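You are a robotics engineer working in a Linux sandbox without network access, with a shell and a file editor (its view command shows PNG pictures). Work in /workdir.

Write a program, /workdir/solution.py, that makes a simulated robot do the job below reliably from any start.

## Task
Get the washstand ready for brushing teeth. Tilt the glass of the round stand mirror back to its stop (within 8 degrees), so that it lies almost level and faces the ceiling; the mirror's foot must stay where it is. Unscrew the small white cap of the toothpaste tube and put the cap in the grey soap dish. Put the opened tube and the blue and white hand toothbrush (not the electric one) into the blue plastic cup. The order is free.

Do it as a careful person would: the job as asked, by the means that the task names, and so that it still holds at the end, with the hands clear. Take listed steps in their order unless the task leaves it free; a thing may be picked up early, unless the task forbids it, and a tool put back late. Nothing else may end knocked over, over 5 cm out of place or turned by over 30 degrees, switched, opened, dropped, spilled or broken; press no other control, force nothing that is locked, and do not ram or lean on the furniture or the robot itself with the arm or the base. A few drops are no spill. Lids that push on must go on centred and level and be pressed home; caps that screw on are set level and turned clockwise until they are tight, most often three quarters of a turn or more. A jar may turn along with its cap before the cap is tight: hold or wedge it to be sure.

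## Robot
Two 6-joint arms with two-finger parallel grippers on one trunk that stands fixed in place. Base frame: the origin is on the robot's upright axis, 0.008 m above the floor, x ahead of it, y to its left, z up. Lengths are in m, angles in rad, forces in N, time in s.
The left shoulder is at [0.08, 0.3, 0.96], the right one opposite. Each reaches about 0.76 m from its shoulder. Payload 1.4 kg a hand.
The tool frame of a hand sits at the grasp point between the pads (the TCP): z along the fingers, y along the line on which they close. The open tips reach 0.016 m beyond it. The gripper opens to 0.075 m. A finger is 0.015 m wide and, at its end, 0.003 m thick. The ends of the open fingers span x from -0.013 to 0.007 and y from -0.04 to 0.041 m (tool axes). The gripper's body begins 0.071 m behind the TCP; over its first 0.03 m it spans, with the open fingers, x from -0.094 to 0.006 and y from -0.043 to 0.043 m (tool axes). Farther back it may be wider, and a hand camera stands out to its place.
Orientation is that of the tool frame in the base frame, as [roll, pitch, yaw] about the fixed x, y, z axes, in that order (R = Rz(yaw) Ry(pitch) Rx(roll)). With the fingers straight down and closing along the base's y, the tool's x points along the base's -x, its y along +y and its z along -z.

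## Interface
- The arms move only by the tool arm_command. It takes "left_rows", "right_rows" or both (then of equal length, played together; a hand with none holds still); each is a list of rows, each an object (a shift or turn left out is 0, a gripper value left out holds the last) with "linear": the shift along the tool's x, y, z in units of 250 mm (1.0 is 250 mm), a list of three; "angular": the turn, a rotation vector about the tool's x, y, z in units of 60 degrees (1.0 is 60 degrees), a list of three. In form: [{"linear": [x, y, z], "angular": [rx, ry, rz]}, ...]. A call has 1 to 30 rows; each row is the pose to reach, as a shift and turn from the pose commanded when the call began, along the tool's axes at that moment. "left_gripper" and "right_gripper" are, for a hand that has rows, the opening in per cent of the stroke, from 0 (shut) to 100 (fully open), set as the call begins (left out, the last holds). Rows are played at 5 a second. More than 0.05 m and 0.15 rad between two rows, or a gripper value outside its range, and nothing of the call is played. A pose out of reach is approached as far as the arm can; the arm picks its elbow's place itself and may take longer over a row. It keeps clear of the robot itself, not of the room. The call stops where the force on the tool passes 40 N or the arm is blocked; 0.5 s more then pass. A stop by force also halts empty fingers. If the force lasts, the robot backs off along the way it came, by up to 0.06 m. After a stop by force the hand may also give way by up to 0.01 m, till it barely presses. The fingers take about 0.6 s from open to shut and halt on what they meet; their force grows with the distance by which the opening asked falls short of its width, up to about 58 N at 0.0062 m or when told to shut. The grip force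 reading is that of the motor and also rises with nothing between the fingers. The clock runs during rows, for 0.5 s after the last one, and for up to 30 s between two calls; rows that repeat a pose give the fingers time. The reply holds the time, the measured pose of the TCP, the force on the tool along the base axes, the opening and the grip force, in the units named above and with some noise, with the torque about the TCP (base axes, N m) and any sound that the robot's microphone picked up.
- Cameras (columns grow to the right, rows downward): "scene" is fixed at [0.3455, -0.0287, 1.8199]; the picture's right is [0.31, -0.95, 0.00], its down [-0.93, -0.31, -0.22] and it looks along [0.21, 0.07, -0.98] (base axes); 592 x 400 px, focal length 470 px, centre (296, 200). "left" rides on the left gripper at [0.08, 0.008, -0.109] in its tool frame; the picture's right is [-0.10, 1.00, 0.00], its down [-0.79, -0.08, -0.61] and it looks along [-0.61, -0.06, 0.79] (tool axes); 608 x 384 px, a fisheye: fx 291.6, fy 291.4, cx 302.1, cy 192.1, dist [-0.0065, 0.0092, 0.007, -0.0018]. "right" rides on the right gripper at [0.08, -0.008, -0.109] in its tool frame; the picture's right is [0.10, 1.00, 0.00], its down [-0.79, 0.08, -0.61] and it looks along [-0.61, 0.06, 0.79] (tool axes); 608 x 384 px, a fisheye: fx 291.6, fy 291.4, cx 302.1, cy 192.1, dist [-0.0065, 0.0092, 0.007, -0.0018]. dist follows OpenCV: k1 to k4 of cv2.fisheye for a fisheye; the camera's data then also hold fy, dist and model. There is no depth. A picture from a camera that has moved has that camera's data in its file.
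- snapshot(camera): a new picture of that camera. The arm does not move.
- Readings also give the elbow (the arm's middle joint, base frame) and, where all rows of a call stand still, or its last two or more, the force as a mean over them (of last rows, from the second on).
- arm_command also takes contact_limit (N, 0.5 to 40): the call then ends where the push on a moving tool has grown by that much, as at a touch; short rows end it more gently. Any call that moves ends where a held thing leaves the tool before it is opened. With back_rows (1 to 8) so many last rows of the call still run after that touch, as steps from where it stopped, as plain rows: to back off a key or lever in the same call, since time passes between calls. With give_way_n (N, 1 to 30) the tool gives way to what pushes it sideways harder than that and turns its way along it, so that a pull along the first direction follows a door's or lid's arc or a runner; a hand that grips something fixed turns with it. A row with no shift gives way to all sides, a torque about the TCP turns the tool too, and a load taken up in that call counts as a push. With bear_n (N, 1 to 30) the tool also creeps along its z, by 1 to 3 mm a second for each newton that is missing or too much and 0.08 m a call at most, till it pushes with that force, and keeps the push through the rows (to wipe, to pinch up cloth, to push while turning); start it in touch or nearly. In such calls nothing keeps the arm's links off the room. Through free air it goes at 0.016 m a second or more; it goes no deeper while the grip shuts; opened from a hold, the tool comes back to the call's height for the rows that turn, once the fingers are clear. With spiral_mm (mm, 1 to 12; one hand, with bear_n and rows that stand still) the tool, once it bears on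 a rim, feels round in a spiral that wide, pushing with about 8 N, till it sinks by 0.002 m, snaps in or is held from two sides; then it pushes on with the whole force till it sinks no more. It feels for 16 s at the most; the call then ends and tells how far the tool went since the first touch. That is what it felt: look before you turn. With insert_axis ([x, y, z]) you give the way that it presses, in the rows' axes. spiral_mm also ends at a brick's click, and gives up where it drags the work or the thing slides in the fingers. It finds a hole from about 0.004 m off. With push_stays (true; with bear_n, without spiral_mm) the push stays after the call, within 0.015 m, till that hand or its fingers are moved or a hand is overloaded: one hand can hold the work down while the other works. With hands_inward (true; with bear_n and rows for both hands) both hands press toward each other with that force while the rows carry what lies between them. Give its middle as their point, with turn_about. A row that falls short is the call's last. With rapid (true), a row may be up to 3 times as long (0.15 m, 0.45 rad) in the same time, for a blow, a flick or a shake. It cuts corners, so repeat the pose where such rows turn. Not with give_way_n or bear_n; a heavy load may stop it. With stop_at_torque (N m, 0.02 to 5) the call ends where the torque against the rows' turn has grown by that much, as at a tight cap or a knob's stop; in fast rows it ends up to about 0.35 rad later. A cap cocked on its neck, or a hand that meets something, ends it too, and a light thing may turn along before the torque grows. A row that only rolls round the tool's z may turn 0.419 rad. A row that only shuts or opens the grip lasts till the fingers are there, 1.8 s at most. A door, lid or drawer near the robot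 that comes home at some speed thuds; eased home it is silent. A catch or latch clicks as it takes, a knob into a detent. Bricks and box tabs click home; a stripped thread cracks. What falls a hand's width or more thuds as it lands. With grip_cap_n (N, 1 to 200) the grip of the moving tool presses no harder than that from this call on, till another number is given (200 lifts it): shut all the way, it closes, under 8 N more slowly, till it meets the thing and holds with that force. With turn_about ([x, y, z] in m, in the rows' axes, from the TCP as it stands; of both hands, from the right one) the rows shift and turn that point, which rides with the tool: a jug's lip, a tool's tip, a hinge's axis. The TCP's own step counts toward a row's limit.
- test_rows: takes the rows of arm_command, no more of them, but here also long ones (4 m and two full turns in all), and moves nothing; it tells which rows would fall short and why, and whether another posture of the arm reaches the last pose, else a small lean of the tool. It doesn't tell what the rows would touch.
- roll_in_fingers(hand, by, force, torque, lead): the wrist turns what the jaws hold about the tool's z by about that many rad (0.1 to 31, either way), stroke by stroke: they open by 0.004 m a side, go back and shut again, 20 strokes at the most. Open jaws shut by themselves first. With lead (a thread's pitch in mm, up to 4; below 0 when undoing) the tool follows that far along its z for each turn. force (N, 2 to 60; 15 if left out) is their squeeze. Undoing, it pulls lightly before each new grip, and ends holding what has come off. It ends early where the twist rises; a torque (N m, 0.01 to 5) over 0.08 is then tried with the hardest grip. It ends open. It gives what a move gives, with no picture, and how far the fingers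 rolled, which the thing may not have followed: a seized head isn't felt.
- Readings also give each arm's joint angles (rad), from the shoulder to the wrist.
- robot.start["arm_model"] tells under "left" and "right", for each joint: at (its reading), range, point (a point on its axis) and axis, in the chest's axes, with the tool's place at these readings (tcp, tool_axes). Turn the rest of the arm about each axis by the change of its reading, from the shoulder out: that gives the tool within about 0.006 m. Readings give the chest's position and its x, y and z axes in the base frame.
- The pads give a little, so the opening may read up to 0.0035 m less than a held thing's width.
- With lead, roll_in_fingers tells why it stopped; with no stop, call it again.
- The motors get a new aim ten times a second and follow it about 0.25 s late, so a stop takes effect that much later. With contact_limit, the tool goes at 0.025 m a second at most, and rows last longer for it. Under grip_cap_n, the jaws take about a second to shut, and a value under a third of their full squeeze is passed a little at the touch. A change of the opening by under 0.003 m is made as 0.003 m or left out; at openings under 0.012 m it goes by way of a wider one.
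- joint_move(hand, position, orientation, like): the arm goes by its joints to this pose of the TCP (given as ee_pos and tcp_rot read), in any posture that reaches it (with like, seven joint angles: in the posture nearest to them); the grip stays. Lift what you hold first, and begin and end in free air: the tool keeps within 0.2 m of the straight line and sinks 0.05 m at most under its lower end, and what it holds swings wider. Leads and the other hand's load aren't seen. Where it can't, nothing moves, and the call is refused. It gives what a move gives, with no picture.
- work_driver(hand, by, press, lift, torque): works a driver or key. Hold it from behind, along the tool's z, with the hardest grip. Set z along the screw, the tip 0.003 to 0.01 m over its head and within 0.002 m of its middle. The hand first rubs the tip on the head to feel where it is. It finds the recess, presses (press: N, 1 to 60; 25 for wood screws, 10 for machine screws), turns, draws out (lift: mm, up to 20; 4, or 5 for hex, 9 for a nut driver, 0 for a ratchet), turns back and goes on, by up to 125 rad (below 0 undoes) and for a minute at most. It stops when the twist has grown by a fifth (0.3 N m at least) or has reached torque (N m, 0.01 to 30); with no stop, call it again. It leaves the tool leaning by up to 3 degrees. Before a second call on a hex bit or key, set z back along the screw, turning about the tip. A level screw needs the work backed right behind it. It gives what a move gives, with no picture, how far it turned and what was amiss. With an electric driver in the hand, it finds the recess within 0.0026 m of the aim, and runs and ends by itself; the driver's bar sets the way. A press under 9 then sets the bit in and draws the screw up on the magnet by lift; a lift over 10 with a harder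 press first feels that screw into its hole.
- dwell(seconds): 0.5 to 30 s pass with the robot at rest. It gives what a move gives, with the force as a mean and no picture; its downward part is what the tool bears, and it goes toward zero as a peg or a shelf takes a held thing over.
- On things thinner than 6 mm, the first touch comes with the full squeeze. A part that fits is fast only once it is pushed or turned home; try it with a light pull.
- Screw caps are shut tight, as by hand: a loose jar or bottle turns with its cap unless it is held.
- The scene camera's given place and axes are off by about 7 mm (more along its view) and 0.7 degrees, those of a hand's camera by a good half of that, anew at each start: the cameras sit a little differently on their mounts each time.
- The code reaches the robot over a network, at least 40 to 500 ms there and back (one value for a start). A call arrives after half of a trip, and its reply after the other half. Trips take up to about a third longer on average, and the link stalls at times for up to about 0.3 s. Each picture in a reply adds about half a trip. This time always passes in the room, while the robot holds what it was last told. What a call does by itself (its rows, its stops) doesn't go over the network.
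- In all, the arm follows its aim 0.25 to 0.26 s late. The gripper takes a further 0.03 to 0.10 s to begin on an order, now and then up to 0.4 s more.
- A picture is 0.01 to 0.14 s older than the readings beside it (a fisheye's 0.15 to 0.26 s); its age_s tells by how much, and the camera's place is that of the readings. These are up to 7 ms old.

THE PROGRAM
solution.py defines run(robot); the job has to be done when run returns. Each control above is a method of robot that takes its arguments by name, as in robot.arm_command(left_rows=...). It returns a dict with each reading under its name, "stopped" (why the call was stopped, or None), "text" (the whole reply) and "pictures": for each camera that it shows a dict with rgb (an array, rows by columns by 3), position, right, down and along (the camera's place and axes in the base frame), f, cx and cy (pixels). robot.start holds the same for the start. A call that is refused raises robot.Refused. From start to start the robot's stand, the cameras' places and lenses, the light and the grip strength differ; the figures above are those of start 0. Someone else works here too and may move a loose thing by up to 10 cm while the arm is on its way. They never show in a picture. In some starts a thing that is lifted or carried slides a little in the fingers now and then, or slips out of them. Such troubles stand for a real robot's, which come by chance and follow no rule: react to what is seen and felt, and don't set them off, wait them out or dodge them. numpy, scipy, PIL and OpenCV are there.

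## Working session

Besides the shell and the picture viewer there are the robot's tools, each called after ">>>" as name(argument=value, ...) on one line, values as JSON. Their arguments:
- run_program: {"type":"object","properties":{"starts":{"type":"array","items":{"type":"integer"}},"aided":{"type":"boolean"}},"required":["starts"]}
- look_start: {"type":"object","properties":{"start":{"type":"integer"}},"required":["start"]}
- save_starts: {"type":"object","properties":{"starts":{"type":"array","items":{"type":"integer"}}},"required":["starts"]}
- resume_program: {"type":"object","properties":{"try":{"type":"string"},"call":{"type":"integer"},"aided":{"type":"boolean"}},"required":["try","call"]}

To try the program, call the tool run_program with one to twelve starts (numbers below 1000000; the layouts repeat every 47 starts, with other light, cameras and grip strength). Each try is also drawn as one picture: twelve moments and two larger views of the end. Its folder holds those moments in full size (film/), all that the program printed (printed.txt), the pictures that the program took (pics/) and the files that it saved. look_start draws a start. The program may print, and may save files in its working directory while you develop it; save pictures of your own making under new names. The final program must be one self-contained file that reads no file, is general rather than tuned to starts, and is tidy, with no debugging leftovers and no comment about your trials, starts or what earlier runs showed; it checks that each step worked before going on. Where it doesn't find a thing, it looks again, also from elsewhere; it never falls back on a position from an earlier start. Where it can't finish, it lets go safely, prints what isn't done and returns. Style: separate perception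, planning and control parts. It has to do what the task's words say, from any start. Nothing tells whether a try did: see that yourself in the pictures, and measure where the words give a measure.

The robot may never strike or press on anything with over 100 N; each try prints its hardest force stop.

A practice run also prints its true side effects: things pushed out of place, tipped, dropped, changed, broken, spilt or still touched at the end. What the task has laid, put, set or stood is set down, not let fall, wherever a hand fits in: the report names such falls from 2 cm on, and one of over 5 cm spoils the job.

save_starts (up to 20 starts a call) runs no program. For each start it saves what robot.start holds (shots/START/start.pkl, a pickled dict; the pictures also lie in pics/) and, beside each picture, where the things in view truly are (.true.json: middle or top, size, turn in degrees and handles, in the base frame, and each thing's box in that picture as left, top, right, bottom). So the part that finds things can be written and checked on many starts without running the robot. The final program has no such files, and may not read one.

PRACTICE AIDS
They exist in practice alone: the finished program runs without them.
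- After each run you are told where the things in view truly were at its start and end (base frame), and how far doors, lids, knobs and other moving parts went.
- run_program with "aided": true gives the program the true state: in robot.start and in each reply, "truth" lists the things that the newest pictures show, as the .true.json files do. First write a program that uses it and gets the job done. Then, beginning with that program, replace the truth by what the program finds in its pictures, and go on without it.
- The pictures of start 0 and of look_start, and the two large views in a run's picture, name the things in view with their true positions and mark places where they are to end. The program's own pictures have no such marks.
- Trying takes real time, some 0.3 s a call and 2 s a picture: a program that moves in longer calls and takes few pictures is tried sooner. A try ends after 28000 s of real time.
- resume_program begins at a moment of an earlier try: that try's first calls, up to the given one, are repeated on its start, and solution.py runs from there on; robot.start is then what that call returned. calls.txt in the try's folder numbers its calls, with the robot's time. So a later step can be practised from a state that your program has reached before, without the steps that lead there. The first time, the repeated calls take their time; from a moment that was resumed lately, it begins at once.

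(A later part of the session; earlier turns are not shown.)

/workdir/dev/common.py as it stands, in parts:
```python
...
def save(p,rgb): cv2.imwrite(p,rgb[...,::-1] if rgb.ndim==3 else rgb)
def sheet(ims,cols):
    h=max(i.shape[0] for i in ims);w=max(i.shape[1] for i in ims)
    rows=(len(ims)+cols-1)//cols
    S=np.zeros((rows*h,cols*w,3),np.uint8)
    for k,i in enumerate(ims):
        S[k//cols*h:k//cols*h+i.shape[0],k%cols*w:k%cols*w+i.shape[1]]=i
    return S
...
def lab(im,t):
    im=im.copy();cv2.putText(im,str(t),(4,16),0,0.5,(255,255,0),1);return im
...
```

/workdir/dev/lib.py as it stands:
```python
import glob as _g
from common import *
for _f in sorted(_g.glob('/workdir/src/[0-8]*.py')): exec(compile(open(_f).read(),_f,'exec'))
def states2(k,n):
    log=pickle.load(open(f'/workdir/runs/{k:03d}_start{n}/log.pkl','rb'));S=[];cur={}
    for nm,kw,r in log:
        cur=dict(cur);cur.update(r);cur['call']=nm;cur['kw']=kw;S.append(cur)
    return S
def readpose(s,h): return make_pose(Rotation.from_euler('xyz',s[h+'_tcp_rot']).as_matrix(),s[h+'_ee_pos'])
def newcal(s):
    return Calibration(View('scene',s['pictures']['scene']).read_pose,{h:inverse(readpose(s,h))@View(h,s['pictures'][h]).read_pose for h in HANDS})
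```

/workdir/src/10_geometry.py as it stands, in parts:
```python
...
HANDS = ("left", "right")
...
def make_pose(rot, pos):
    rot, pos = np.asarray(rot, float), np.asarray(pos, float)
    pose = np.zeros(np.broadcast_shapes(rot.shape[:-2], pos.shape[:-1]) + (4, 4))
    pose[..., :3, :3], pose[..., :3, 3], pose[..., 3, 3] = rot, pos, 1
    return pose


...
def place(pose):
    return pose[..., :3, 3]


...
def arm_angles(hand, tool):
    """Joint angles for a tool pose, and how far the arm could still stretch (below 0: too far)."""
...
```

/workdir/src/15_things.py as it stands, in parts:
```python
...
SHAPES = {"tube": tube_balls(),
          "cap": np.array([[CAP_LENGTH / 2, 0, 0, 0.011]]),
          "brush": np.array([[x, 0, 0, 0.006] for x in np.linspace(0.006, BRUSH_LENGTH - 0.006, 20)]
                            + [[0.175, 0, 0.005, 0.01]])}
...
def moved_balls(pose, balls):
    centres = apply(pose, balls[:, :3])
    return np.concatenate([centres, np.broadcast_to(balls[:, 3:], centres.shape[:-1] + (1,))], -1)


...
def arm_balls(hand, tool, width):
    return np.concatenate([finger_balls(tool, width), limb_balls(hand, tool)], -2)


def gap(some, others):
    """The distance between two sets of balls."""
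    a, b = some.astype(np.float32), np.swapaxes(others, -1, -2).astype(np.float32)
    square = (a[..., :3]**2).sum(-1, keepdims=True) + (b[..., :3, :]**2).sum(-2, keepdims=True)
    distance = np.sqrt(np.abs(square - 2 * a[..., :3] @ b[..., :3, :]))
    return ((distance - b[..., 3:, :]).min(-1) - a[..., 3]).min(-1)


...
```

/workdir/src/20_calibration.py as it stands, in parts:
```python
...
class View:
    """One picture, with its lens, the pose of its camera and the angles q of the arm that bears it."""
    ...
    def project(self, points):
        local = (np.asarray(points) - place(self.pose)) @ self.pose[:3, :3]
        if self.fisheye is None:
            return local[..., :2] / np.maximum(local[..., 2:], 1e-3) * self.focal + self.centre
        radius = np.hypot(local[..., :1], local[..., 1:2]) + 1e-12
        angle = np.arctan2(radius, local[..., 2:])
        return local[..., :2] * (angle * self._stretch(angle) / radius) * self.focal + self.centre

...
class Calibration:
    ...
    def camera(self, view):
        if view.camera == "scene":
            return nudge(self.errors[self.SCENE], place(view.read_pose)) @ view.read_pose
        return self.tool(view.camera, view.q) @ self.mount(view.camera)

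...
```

View /workdir/runs/006_start1/film.png

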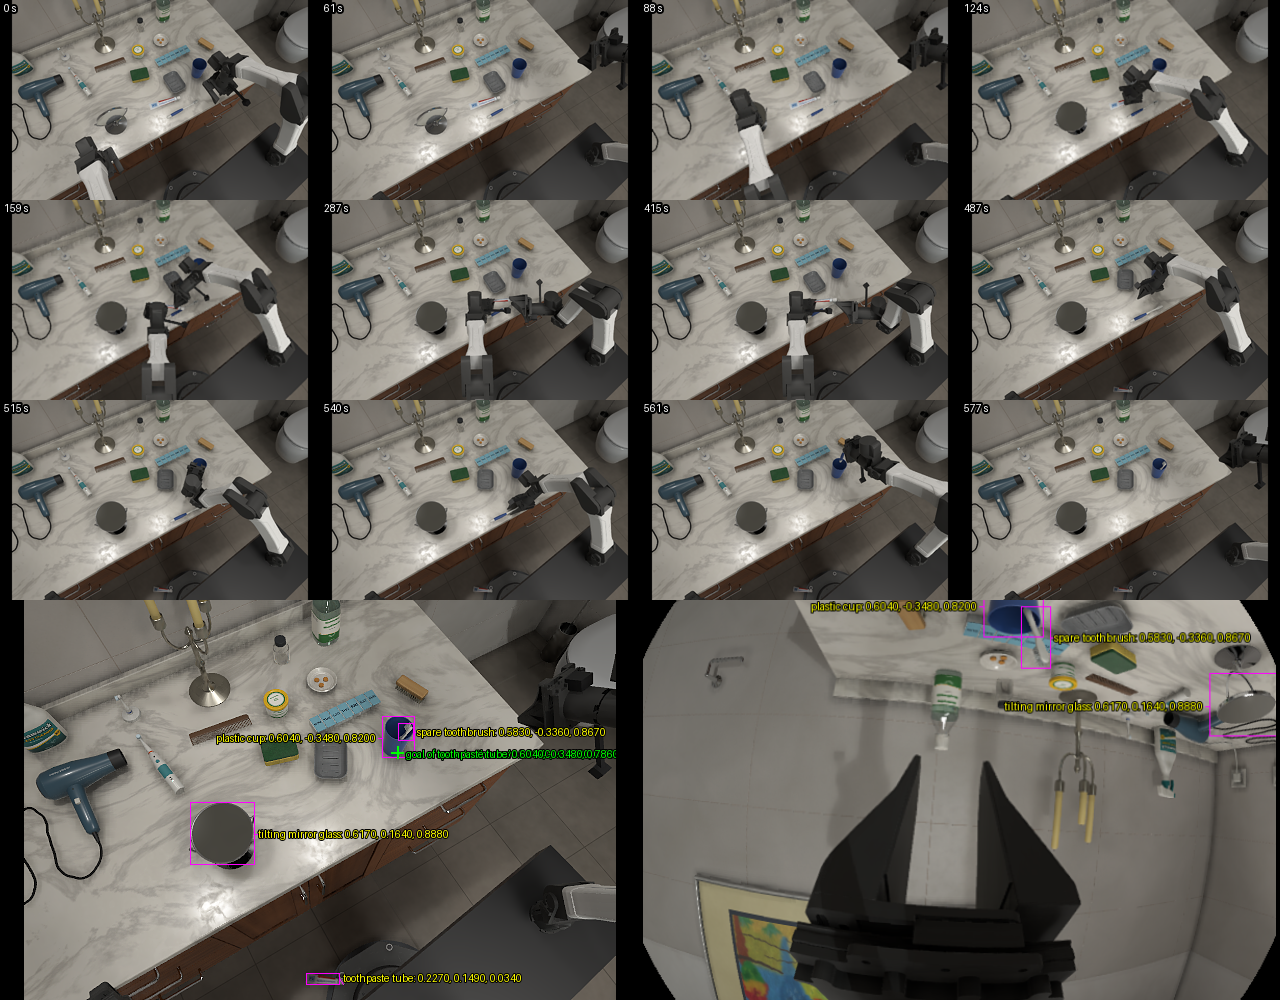

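```bash
cd /workdir/dev; cat >> lib.py <<'E'
def views_of(k,n):
    V={}
    for i,s in enumerate(states2(k,n)):
        if s['call']=='snapshot':
            c=s['kw']['camera'];v=View(c,s['pictures'][c]);v.pose=s['kw']['pose'];v.q=s['kw']['q'];v.s=s;v.kw=s['kw'];v.T={t['name']:t for t in s.get('truth',[])};V[i]=v
    return V
def crop(v,p,half=60,zoom=3,im=None):
    c=v.project(np.array(p,float));im=v.rgb if im is None else im
    return cv2.resize(cv2.getRectSubPix(im,(2*half,2*half),tuple(map(float,c.round()-0.5))),None,fx=zoom,fy=zoom,interpolation=cv2.INTER_CUBIC)
def show(ims,cols=2): save('/workdir/pics/z.png',sheet(ims,cols))
E
python3 -c "
from lib import *
V=views_of(6,1);print([(i,v.camera[0]) for i,v in V.items() if i>30])
for i,v in V.items():
    if v.camera=='scene' and i>140:print(i,[(v.T[n]['centre'],v.T[n]['yaw']) for n in ('soap dish','toothpaste tube cap') if n in v.T])
show([lab(crop(v,[0.53,-0.15,0.85],100,2),i) for i,v in V.items() if v.camera=='scene' and 125<i<185][:12],3)
"
```

```text
[(36, 'l'), (38, 's'), (40, 's'), (42, 's'), (48, 's'), (50, 'l'), (52, 'l'), (54, 's'), (61, 'r'), (62, 's'), (75, 'r'), (76, 's'), (79, 'r'), (81, 'r'), (82, 's'), (87, 'l'), (88, 'r'), (89, 's'), (93, 'l'), (94, 'r'), (97, 'l'), (98, 'r'), (101, 'l'), (102, 'r'), (103, 's'), (118, 'l'), (119, 'r'), (120, 's'), (125, 'l'), (126, 'r'), (129, 'l'), (130, 'r'), (131, 's'), (133, 'l'), (134, 'r'), (135, 's'), (137, 'l'), (138, 'r'), (139, 's'), (141, 'l'), (142, 'r'), (143, 's'), (146, 'l'), (147, 'r'), (148, 's'), (149, 's'), (153, 'r'), (154, 's'), (157, 's'), (160, 'r'), (161, 's'), (174, 'l'), (175, 'r'), (176, 's'), (178, 'l'), (179, 'r'), (182, 'l'), (183, 'r'), (186, 'l'), (187, 'r'), (188, 's'), (190, 's'), (193, 'l'), (194, 'r'), (195, 's'), (202, 'l'),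 (203, 'r'), (204, 's'), (207, 'l'), (208, 'r'), (209, 's'), (211, 'l'), (212, 'r'), (213, 's'), (215, 's'), (217, 'r'), (218, 's'), (225, 'r'), (226, 's'), (229, 'r'), (231, 'r'), (232, 's'), (233, 's'), (237, 'l'), (238, 'r'), (239, 's'), (241, 'l'), (242, 'r'), (243, 's'), (246, 'l'), (247, 'r'), (248, 's'), (250, 'l'), (251, 'r'), (252, 's')]
143 [([0.628, -0.209, 0.782], 174.0), ([0.472, -0.197, 0.86], -164.0)]
148 [([0.628, -0.209, 0.782], 174.0), ([0.466, -0.203, 0.862], -169.0)]
149 [([0.628, -0.209, 0.782], 174.0), ([0.466, -0.203, 0.862], -169.0)]
154 [([0.628, -0.209, 0.782], 174.0), ([0.535, -0.215, 0.8], 110.0)]
157 [([0.628, -0.209, 0.782], 174.0), ([0.535, -0.215, 0.799], 110.0)]
161 [([0.628, -0.209, 0.782], 174.0), ([0.535, -0.215, 0.799], 110.0)]
176 [([0.668, -0.18, 0.782], 143.0), ([0.603, -0.162, 0.848], 65.0)]
188 [([0.668, -0.18, 0.782], 143.0)]
190 [([0.668, -0.18, 0.782], 143.0)]
195 [([0.668, -0.18, 0.782], 143.0)]
204 [([0.668, -0.18, 0.782], 143.0)]
209 [([0.668, -0.18, 0.782], 143.0)]
213 []
215 []
218 [([0.668, -0.18, 0.782], 143.0)]
226 [([0.668, -0.18, 0.782], 143.0)]
232 [([0.668, -0.18, 0.782], 143.0)]
233 [([0.668, -0.18, 0.782], 143.0)]
239 [([0.668, -0.18, 0.782], 143.0)]
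243 [([0.668, -0.18, 0.782], 143.0)]
248 [([0.668, -0.18, 0.782], 143.0)]
252 []
```

View /workdir/pics/z.png

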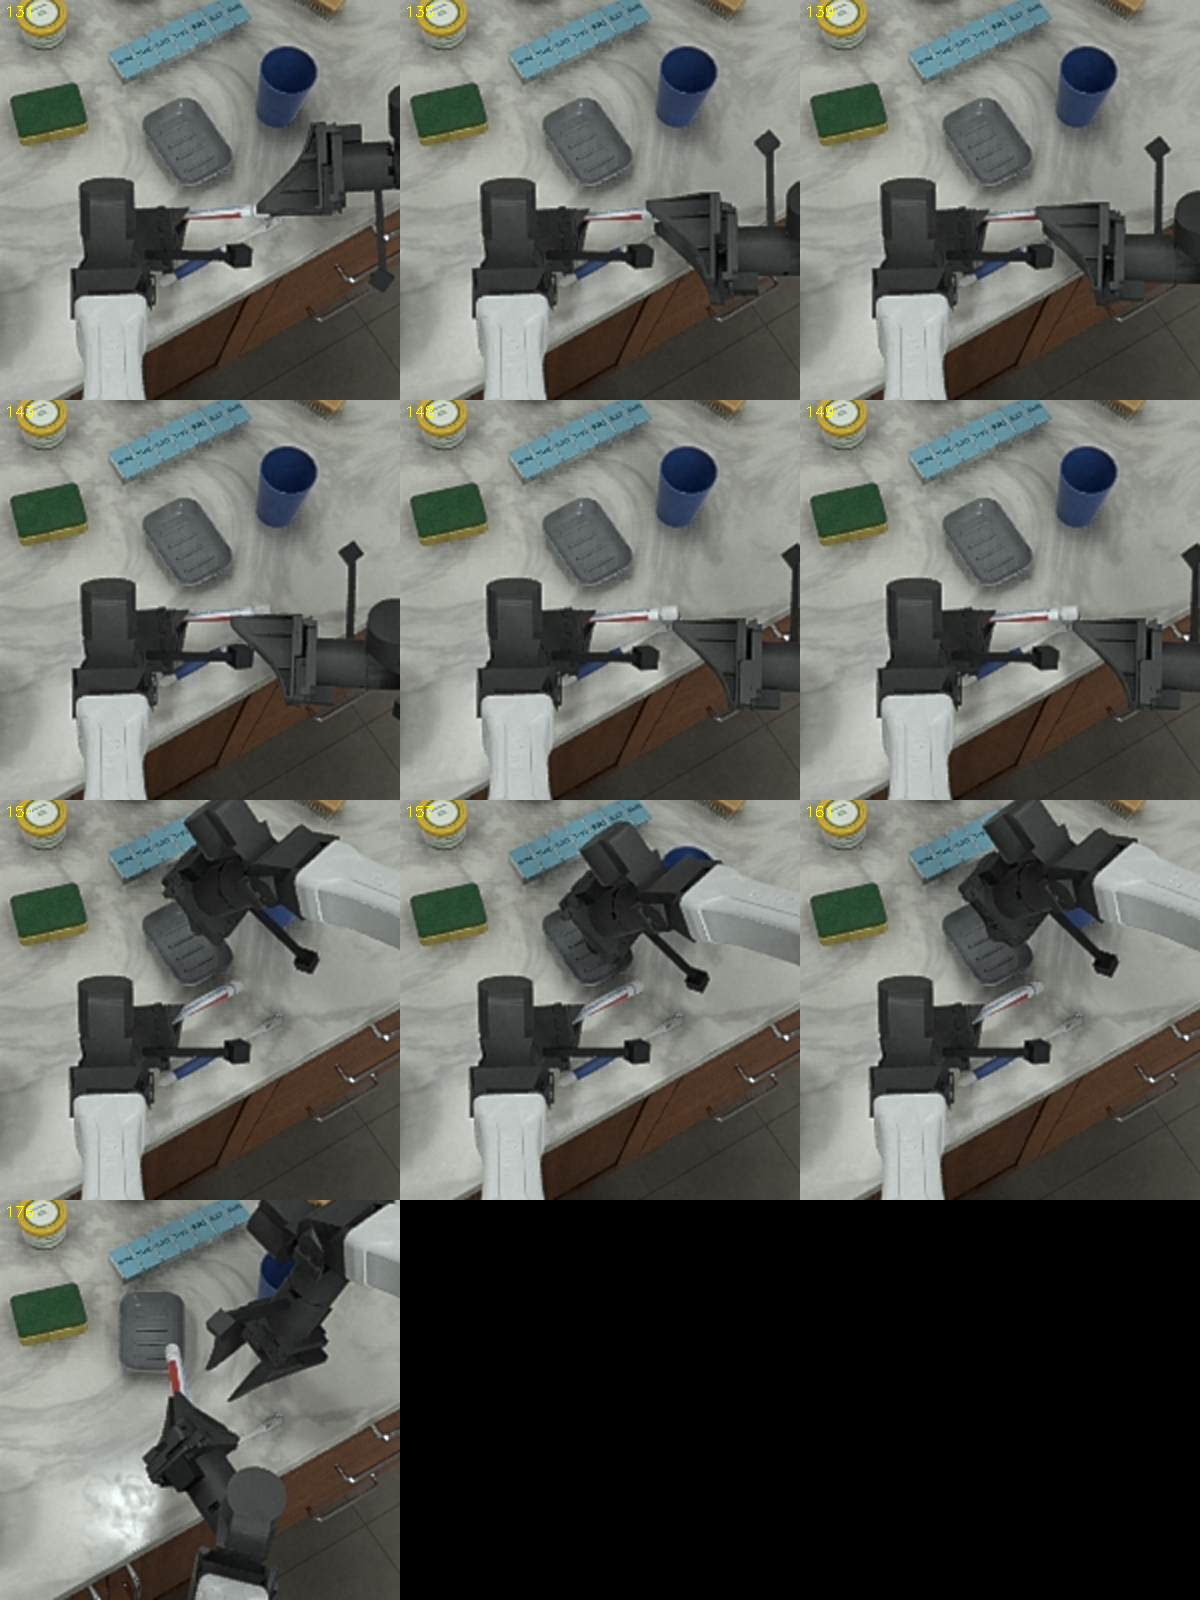

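```bash
cd /workdir/dev; python3 -c "
from lib import *
V=views_of(6,1);S=states2(6,1)
for i in range(140,156):print(i,S[i]['call'],[(k,len(v)) for k,v in S[i]['kw'].items() if 'rows' in k],S[i]['clock'],S[i]['right_joint angles'],S[i]['right_ee_pos'],S[i]['left_ee_pos'],[l for l in S[i]['text'].split('\n') if not l.startswith(('left_','right_','chest','clock'))])
kw=V[149].kw;T0=readpose(S[149],'right');Lb=np.vstack([arm_balls('left',kw['tools']['left'],0.007)]);Tb=moved_balls(kw['tools']['left']@kw['loads']['left'][1],SHAPES['tube'])
for r in S[150]['kw']['right_rows']:
    T=T0@make_pose(Rotation.from_rotvec(np.array(r['angular'])*np.pi/3).as_matrix(),np.array(r['linear'])*.25);B=arm_balls('right',T,0)
    print(place(T),arm_angles('right',T)[0].round(2),'%.3f %.3f'%(gap(B,Lb),gap(B,Tb)))
ims=[]
for i in (131,148,154,176):
    v=V[i];im=cv2.resize(v.rgb,None,fx=3,fy=3,interpolation=cv2.INTER_CUBIC)
    for h in HANDS:
        for b in arm_balls(h,v.kw['tools'][h],v.kw['loads'][h][2]):
            c=(v.project(b[:3])+0.5)*3;cv2.circle(im,tuple(c.astype(int)),int(3*b[3]*v.focal[0]/np.linalg.norm(b[:3]-place(v.pose))),(0,255,0),1)
    c=(v.project(np.array([0.5,-0.18,0.88]))*3).astype(int);ims.append(im[c[1]-280:c[1]+220,c[0]-330:c[0]+330])
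show(ims)
"
```

```text
140 roll_in_fingers [] 408.3 [0.134, 0.768, 0.0, 2.564, -1.442, 0.899, -2.007] [0.4857, -0.1698, 0.8436] [0.5348, -0.1152, 0.8346] ['fingers rolled: 0.0', 'strokes: 0', 'stopped: the grip shut on nothing']
141 snapshot [] 408.3 [0.134, 0.768, 0.0, 2.564, -1.442, 0.899, -2.007] [0.4857, -0.1698, 0.8436] [0.5348, -0.1152, 0.8346] ['taken']
142 snapshot [] 408.3 [0.134, 0.768, 0.0, 2.564, -1.442, 0.899, -2.007] [0.4857, -0.1698, 0.8436] [0.5348, -0.1152, 0.8346] ['taken']
143 snapshot [] 408.3 [0.134, 0.768, 0.0, 2.564, -1.442, 0.899, -2.007] [0.4857, -0.1698, 0.8436] [0.5348, -0.1152, 0.8346] ['taken']
144 joint_move [] 410.1 [0.134, 0.768, 0.0, 2.564, -1.443, 0.899, -2.004] [0.4857, -0.17, 0.8436] [0.5348, -0.1152, 0.8346] []
145 arm_command [('right_rows', 15)] 413.9 [0.014, 0.695, 0.0, 2.724, -1.491, 0.787, -2.049] [0.4512, -0.2049, 0.8533] [0.5305, -0.1199, 0.8359] ["right joints allow a turn about the tool's z of: [4.189, 0.0]"]
146 snapshot [] 413.9 [0.014, 0.695, 0.0, 2.724, -1.491, 0.787, -2.049] [0.4512, -0.2049, 0.8533] [0.5305, -0.1199, 0.8359] ['taken']
147 snapshot [] 413.9 [0.014, 0.695, 0.0, 2.724, -1.491, 0.787, -2.049] [0.4512, -0.2049, 0.8533] [0.5305, -0.1199, 0.8359] ['taken']
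148 snapshot [] 413.9 [0.014, 0.695, 0.0, 2.724, -1.491, 0.787, -2.049] [0.4512, -0.2049, 0.8533] [0.5305, -0.1199, 0.8359] ['taken']
149 snapshot [] 413.9 [0.014, 0.695, 0.0, 2.724, -1.491, 0.787, -2.049] [0.4512, -0.2049, 0.8533] [0.5305, -0.1199, 0.8359] ['taken']
150 arm_command [('right_rows', 27)] 423.3 [0.143, 0.927, 0.0, 1.045, 0.658, 1.471, -0.208] [0.6132, -0.2125, 0.847] [0.5408, -0.1149, 0.8386] ["right joints allow a turn about the tool's z of: [2.269, -1.92]"]
151 arm_command [('right_rows', 2)] 424.4 [0.145, 0.927, 0.0, 1.047, 0.654, 1.464, -0.201] [0.6137, -0.2104, 0.8477] [0.5407, -0.115, 0.8386] ["right joints allow a turn about the tool's z of: [2.269, -1.92]"]
152 arm_command [('right_rows', 2)] 425.5 [0.145, 0.929, 0.0, 1.052, 0.654, 1.47, -0.208] [0.6122, -0.2119, 0.8447] [0.5407, -0.115, 0.8386] ["right joints allow a turn about the tool's z of: [2.269, -1.745]"]
153 snapshot [] 425.5 [0.145, 0.929, 0.0, 1.052, 0.654, 1.47, -0.208] [0.6122, -0.2119, 0.8447] [0.5407, -0.115, 0.8386] ['taken']
154 snapshot [] 425.5 [0.145, 0.929, 0.0, 1.052, 0.654, 1.47, -0.208] [0.6122, -0.2119, 0.8447] [0.5407, -0.115, 0.8386] ['taken']
155 arm_command [('right_rows', 10)] 428.9 [0.145, 0.988, 0.0, 1.134, 0.513, 1.47, -0.208] [0.6122, -0.2115, 0.7965] [0.5407, -0.1149, 0.8386] ["right joints allow a turn about the tool's z of: [2.269, -1.745]"]
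[ 0.4615 -0.2098  0.8547] [ 0.01  0.69  2.7  -1.47  0.81 -2.03] 0.068 0.004
[ 0.4735 -0.2162  0.8577] [ 0.    0.69  2.66 -1.45  0.83 -2.01] 0.062 0.001
[ 0.4904 -0.2256  0.8624] [-0.01  0.68  2.61 -1.41  0.86 -1.97] 0.054 0.005
[ 0.5062 -0.2348  0.8672] [-0.02  0.67  2.56 -1.37  0.89 -1.94] 0.050 0.012
[ 0.5225 -0.2446  0.8725] [-0.03  0.66  2.51 -1.33  0.92 -1.9 ] 0.050 0.017
[ 0.5389 -0.2549  0.8781] [-0.03  0.65  2.46 -1.29  0.96 -1.85] 0.054 0.017
[ 0.5538 -0.2645  0.8834] [-0.04  0.65  2.41 -1.24  0.99 -1.8 ] 0.061 0.020
[ 0.5697 -0.2749  0.8889] [-0.05  0.64  2.35 -1.18  1.03 -1.74] 0.074 0.024
[ 0.5858 -0.2855  0.8943] [-0.05  0.63  2.28 -1.11  1.07 -1.66] 0.090 0.027
[ 0.6014 -0.2954  0.8987] [-0.06  0.63  2.21 -1.02  1.11 -1.58] 0.101 0.037
[ 0.6151 -0.3028  0.9015] [-0.05  0.62  2.14 -0.93  1.15 -1.49] 0.102 0.049
[ 0.6258 -0.3031  0.9023] [-0.04  0.62  2.08 -0.84  1.19 -1.4 ] 0.102 0.057
[ 0.6335 -0.3061  0.8949] [-0.04  0.64  2.02 -0.75  1.23 -1.31] 0.102 0.064
[ 0.6389 -0.307   0.8869] [-0.03  0.65  1.96 -0.67  1.26 -1.22] 0.102 0.070
[ 0.6435 -0.3061  0.8831] [-0.02  0.66  1.9  -0.57  1.29 -1.13] 0.101 0.079
[ 0.6462 -0.3036  0.8787] [-0.01  0.66  1.84 -0.48  1.32 -1.05] 0.099 0.086
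[ 0.6476 -0.2993  0.8733] [-0.    0.68  1.78 -0.39  1.35 -0.96] 0.096 0.093
[ 0.6475 -0.294   0.8678] [ 0.01  0.69  1.73 -0.29  1.37 -0.87] 0.094 0.094
[ 0.6462 -0.2872  0.8618] [ 0.02  0.71  1.67 -0.19  1.39 -0.79] 0.091 0.093
[ 0.6435 -0.279   0.8556] [ 0.04  0.73  1.6  -0.09  1.41 -0.7 ] 0.088 0.087
[ 0.6399 -0.27    0.8497] [ 0.05  0.75  1.53  0.02  1.43 -0.61] 0.085 0.082
[ 0.6352 -0.2598  0.8443] [ 0.07  0.78  1.46  0.13  1.44 -0.52] 0.081 0.076
[ 0.63   -0.2493  0.8398] [ 0.09  0.81  1.38  0.25  1.45 -0.44] 0.078 0.071
[ 0.6238 -0.237   0.836 ] [ 0.11  0.85  1.28  0.38  1.47 -0.35] 0.070 0.066
[ 0.6175 -0.2243  0.8338] [ 0.13  0.9   1.16  0.52  1.47 -0.27] 0.062 0.053
[ 0.6134 -0.2157  0.8334] [ 0.14  0.94  1.08  0.62  1.47 -0.22] 0.054 0.044
[ 0.6113 -0.2111  0.8335] [ 0.15  0.96  1.02  0.67  1.47 -0.19] 0.049 0.040
```

View /workdir/pics/z.png

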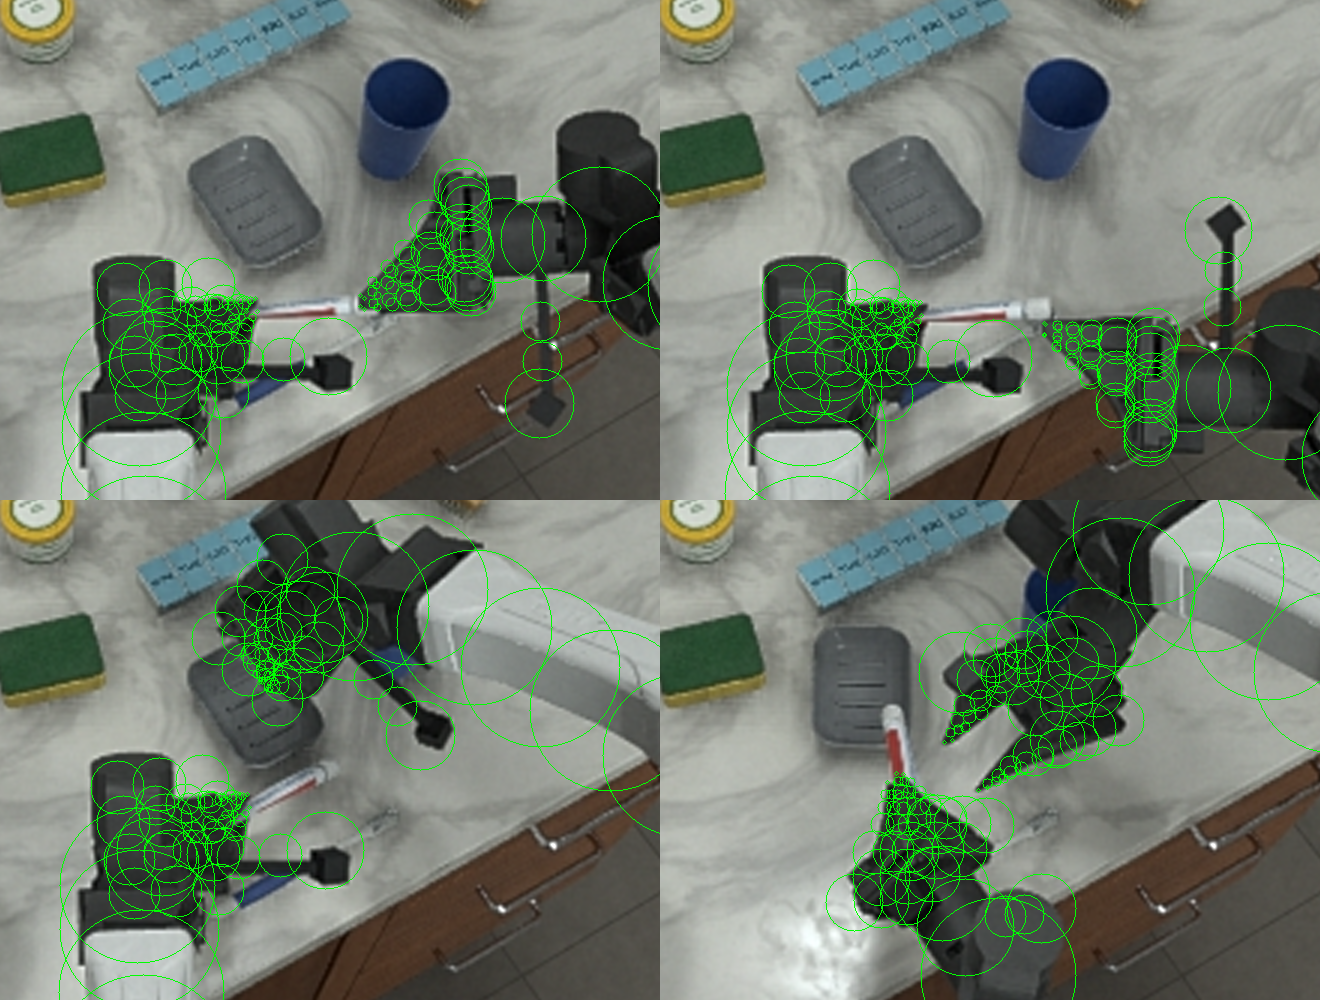

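```bash
cd /workdir/dev; python3 -c "
from lib import *
V=views_of(6,1)
show([lab(V[i].rgb,i) for i in (61,81,87,118,119,130,217,231)],2)
"
```

```text
(no output)
```

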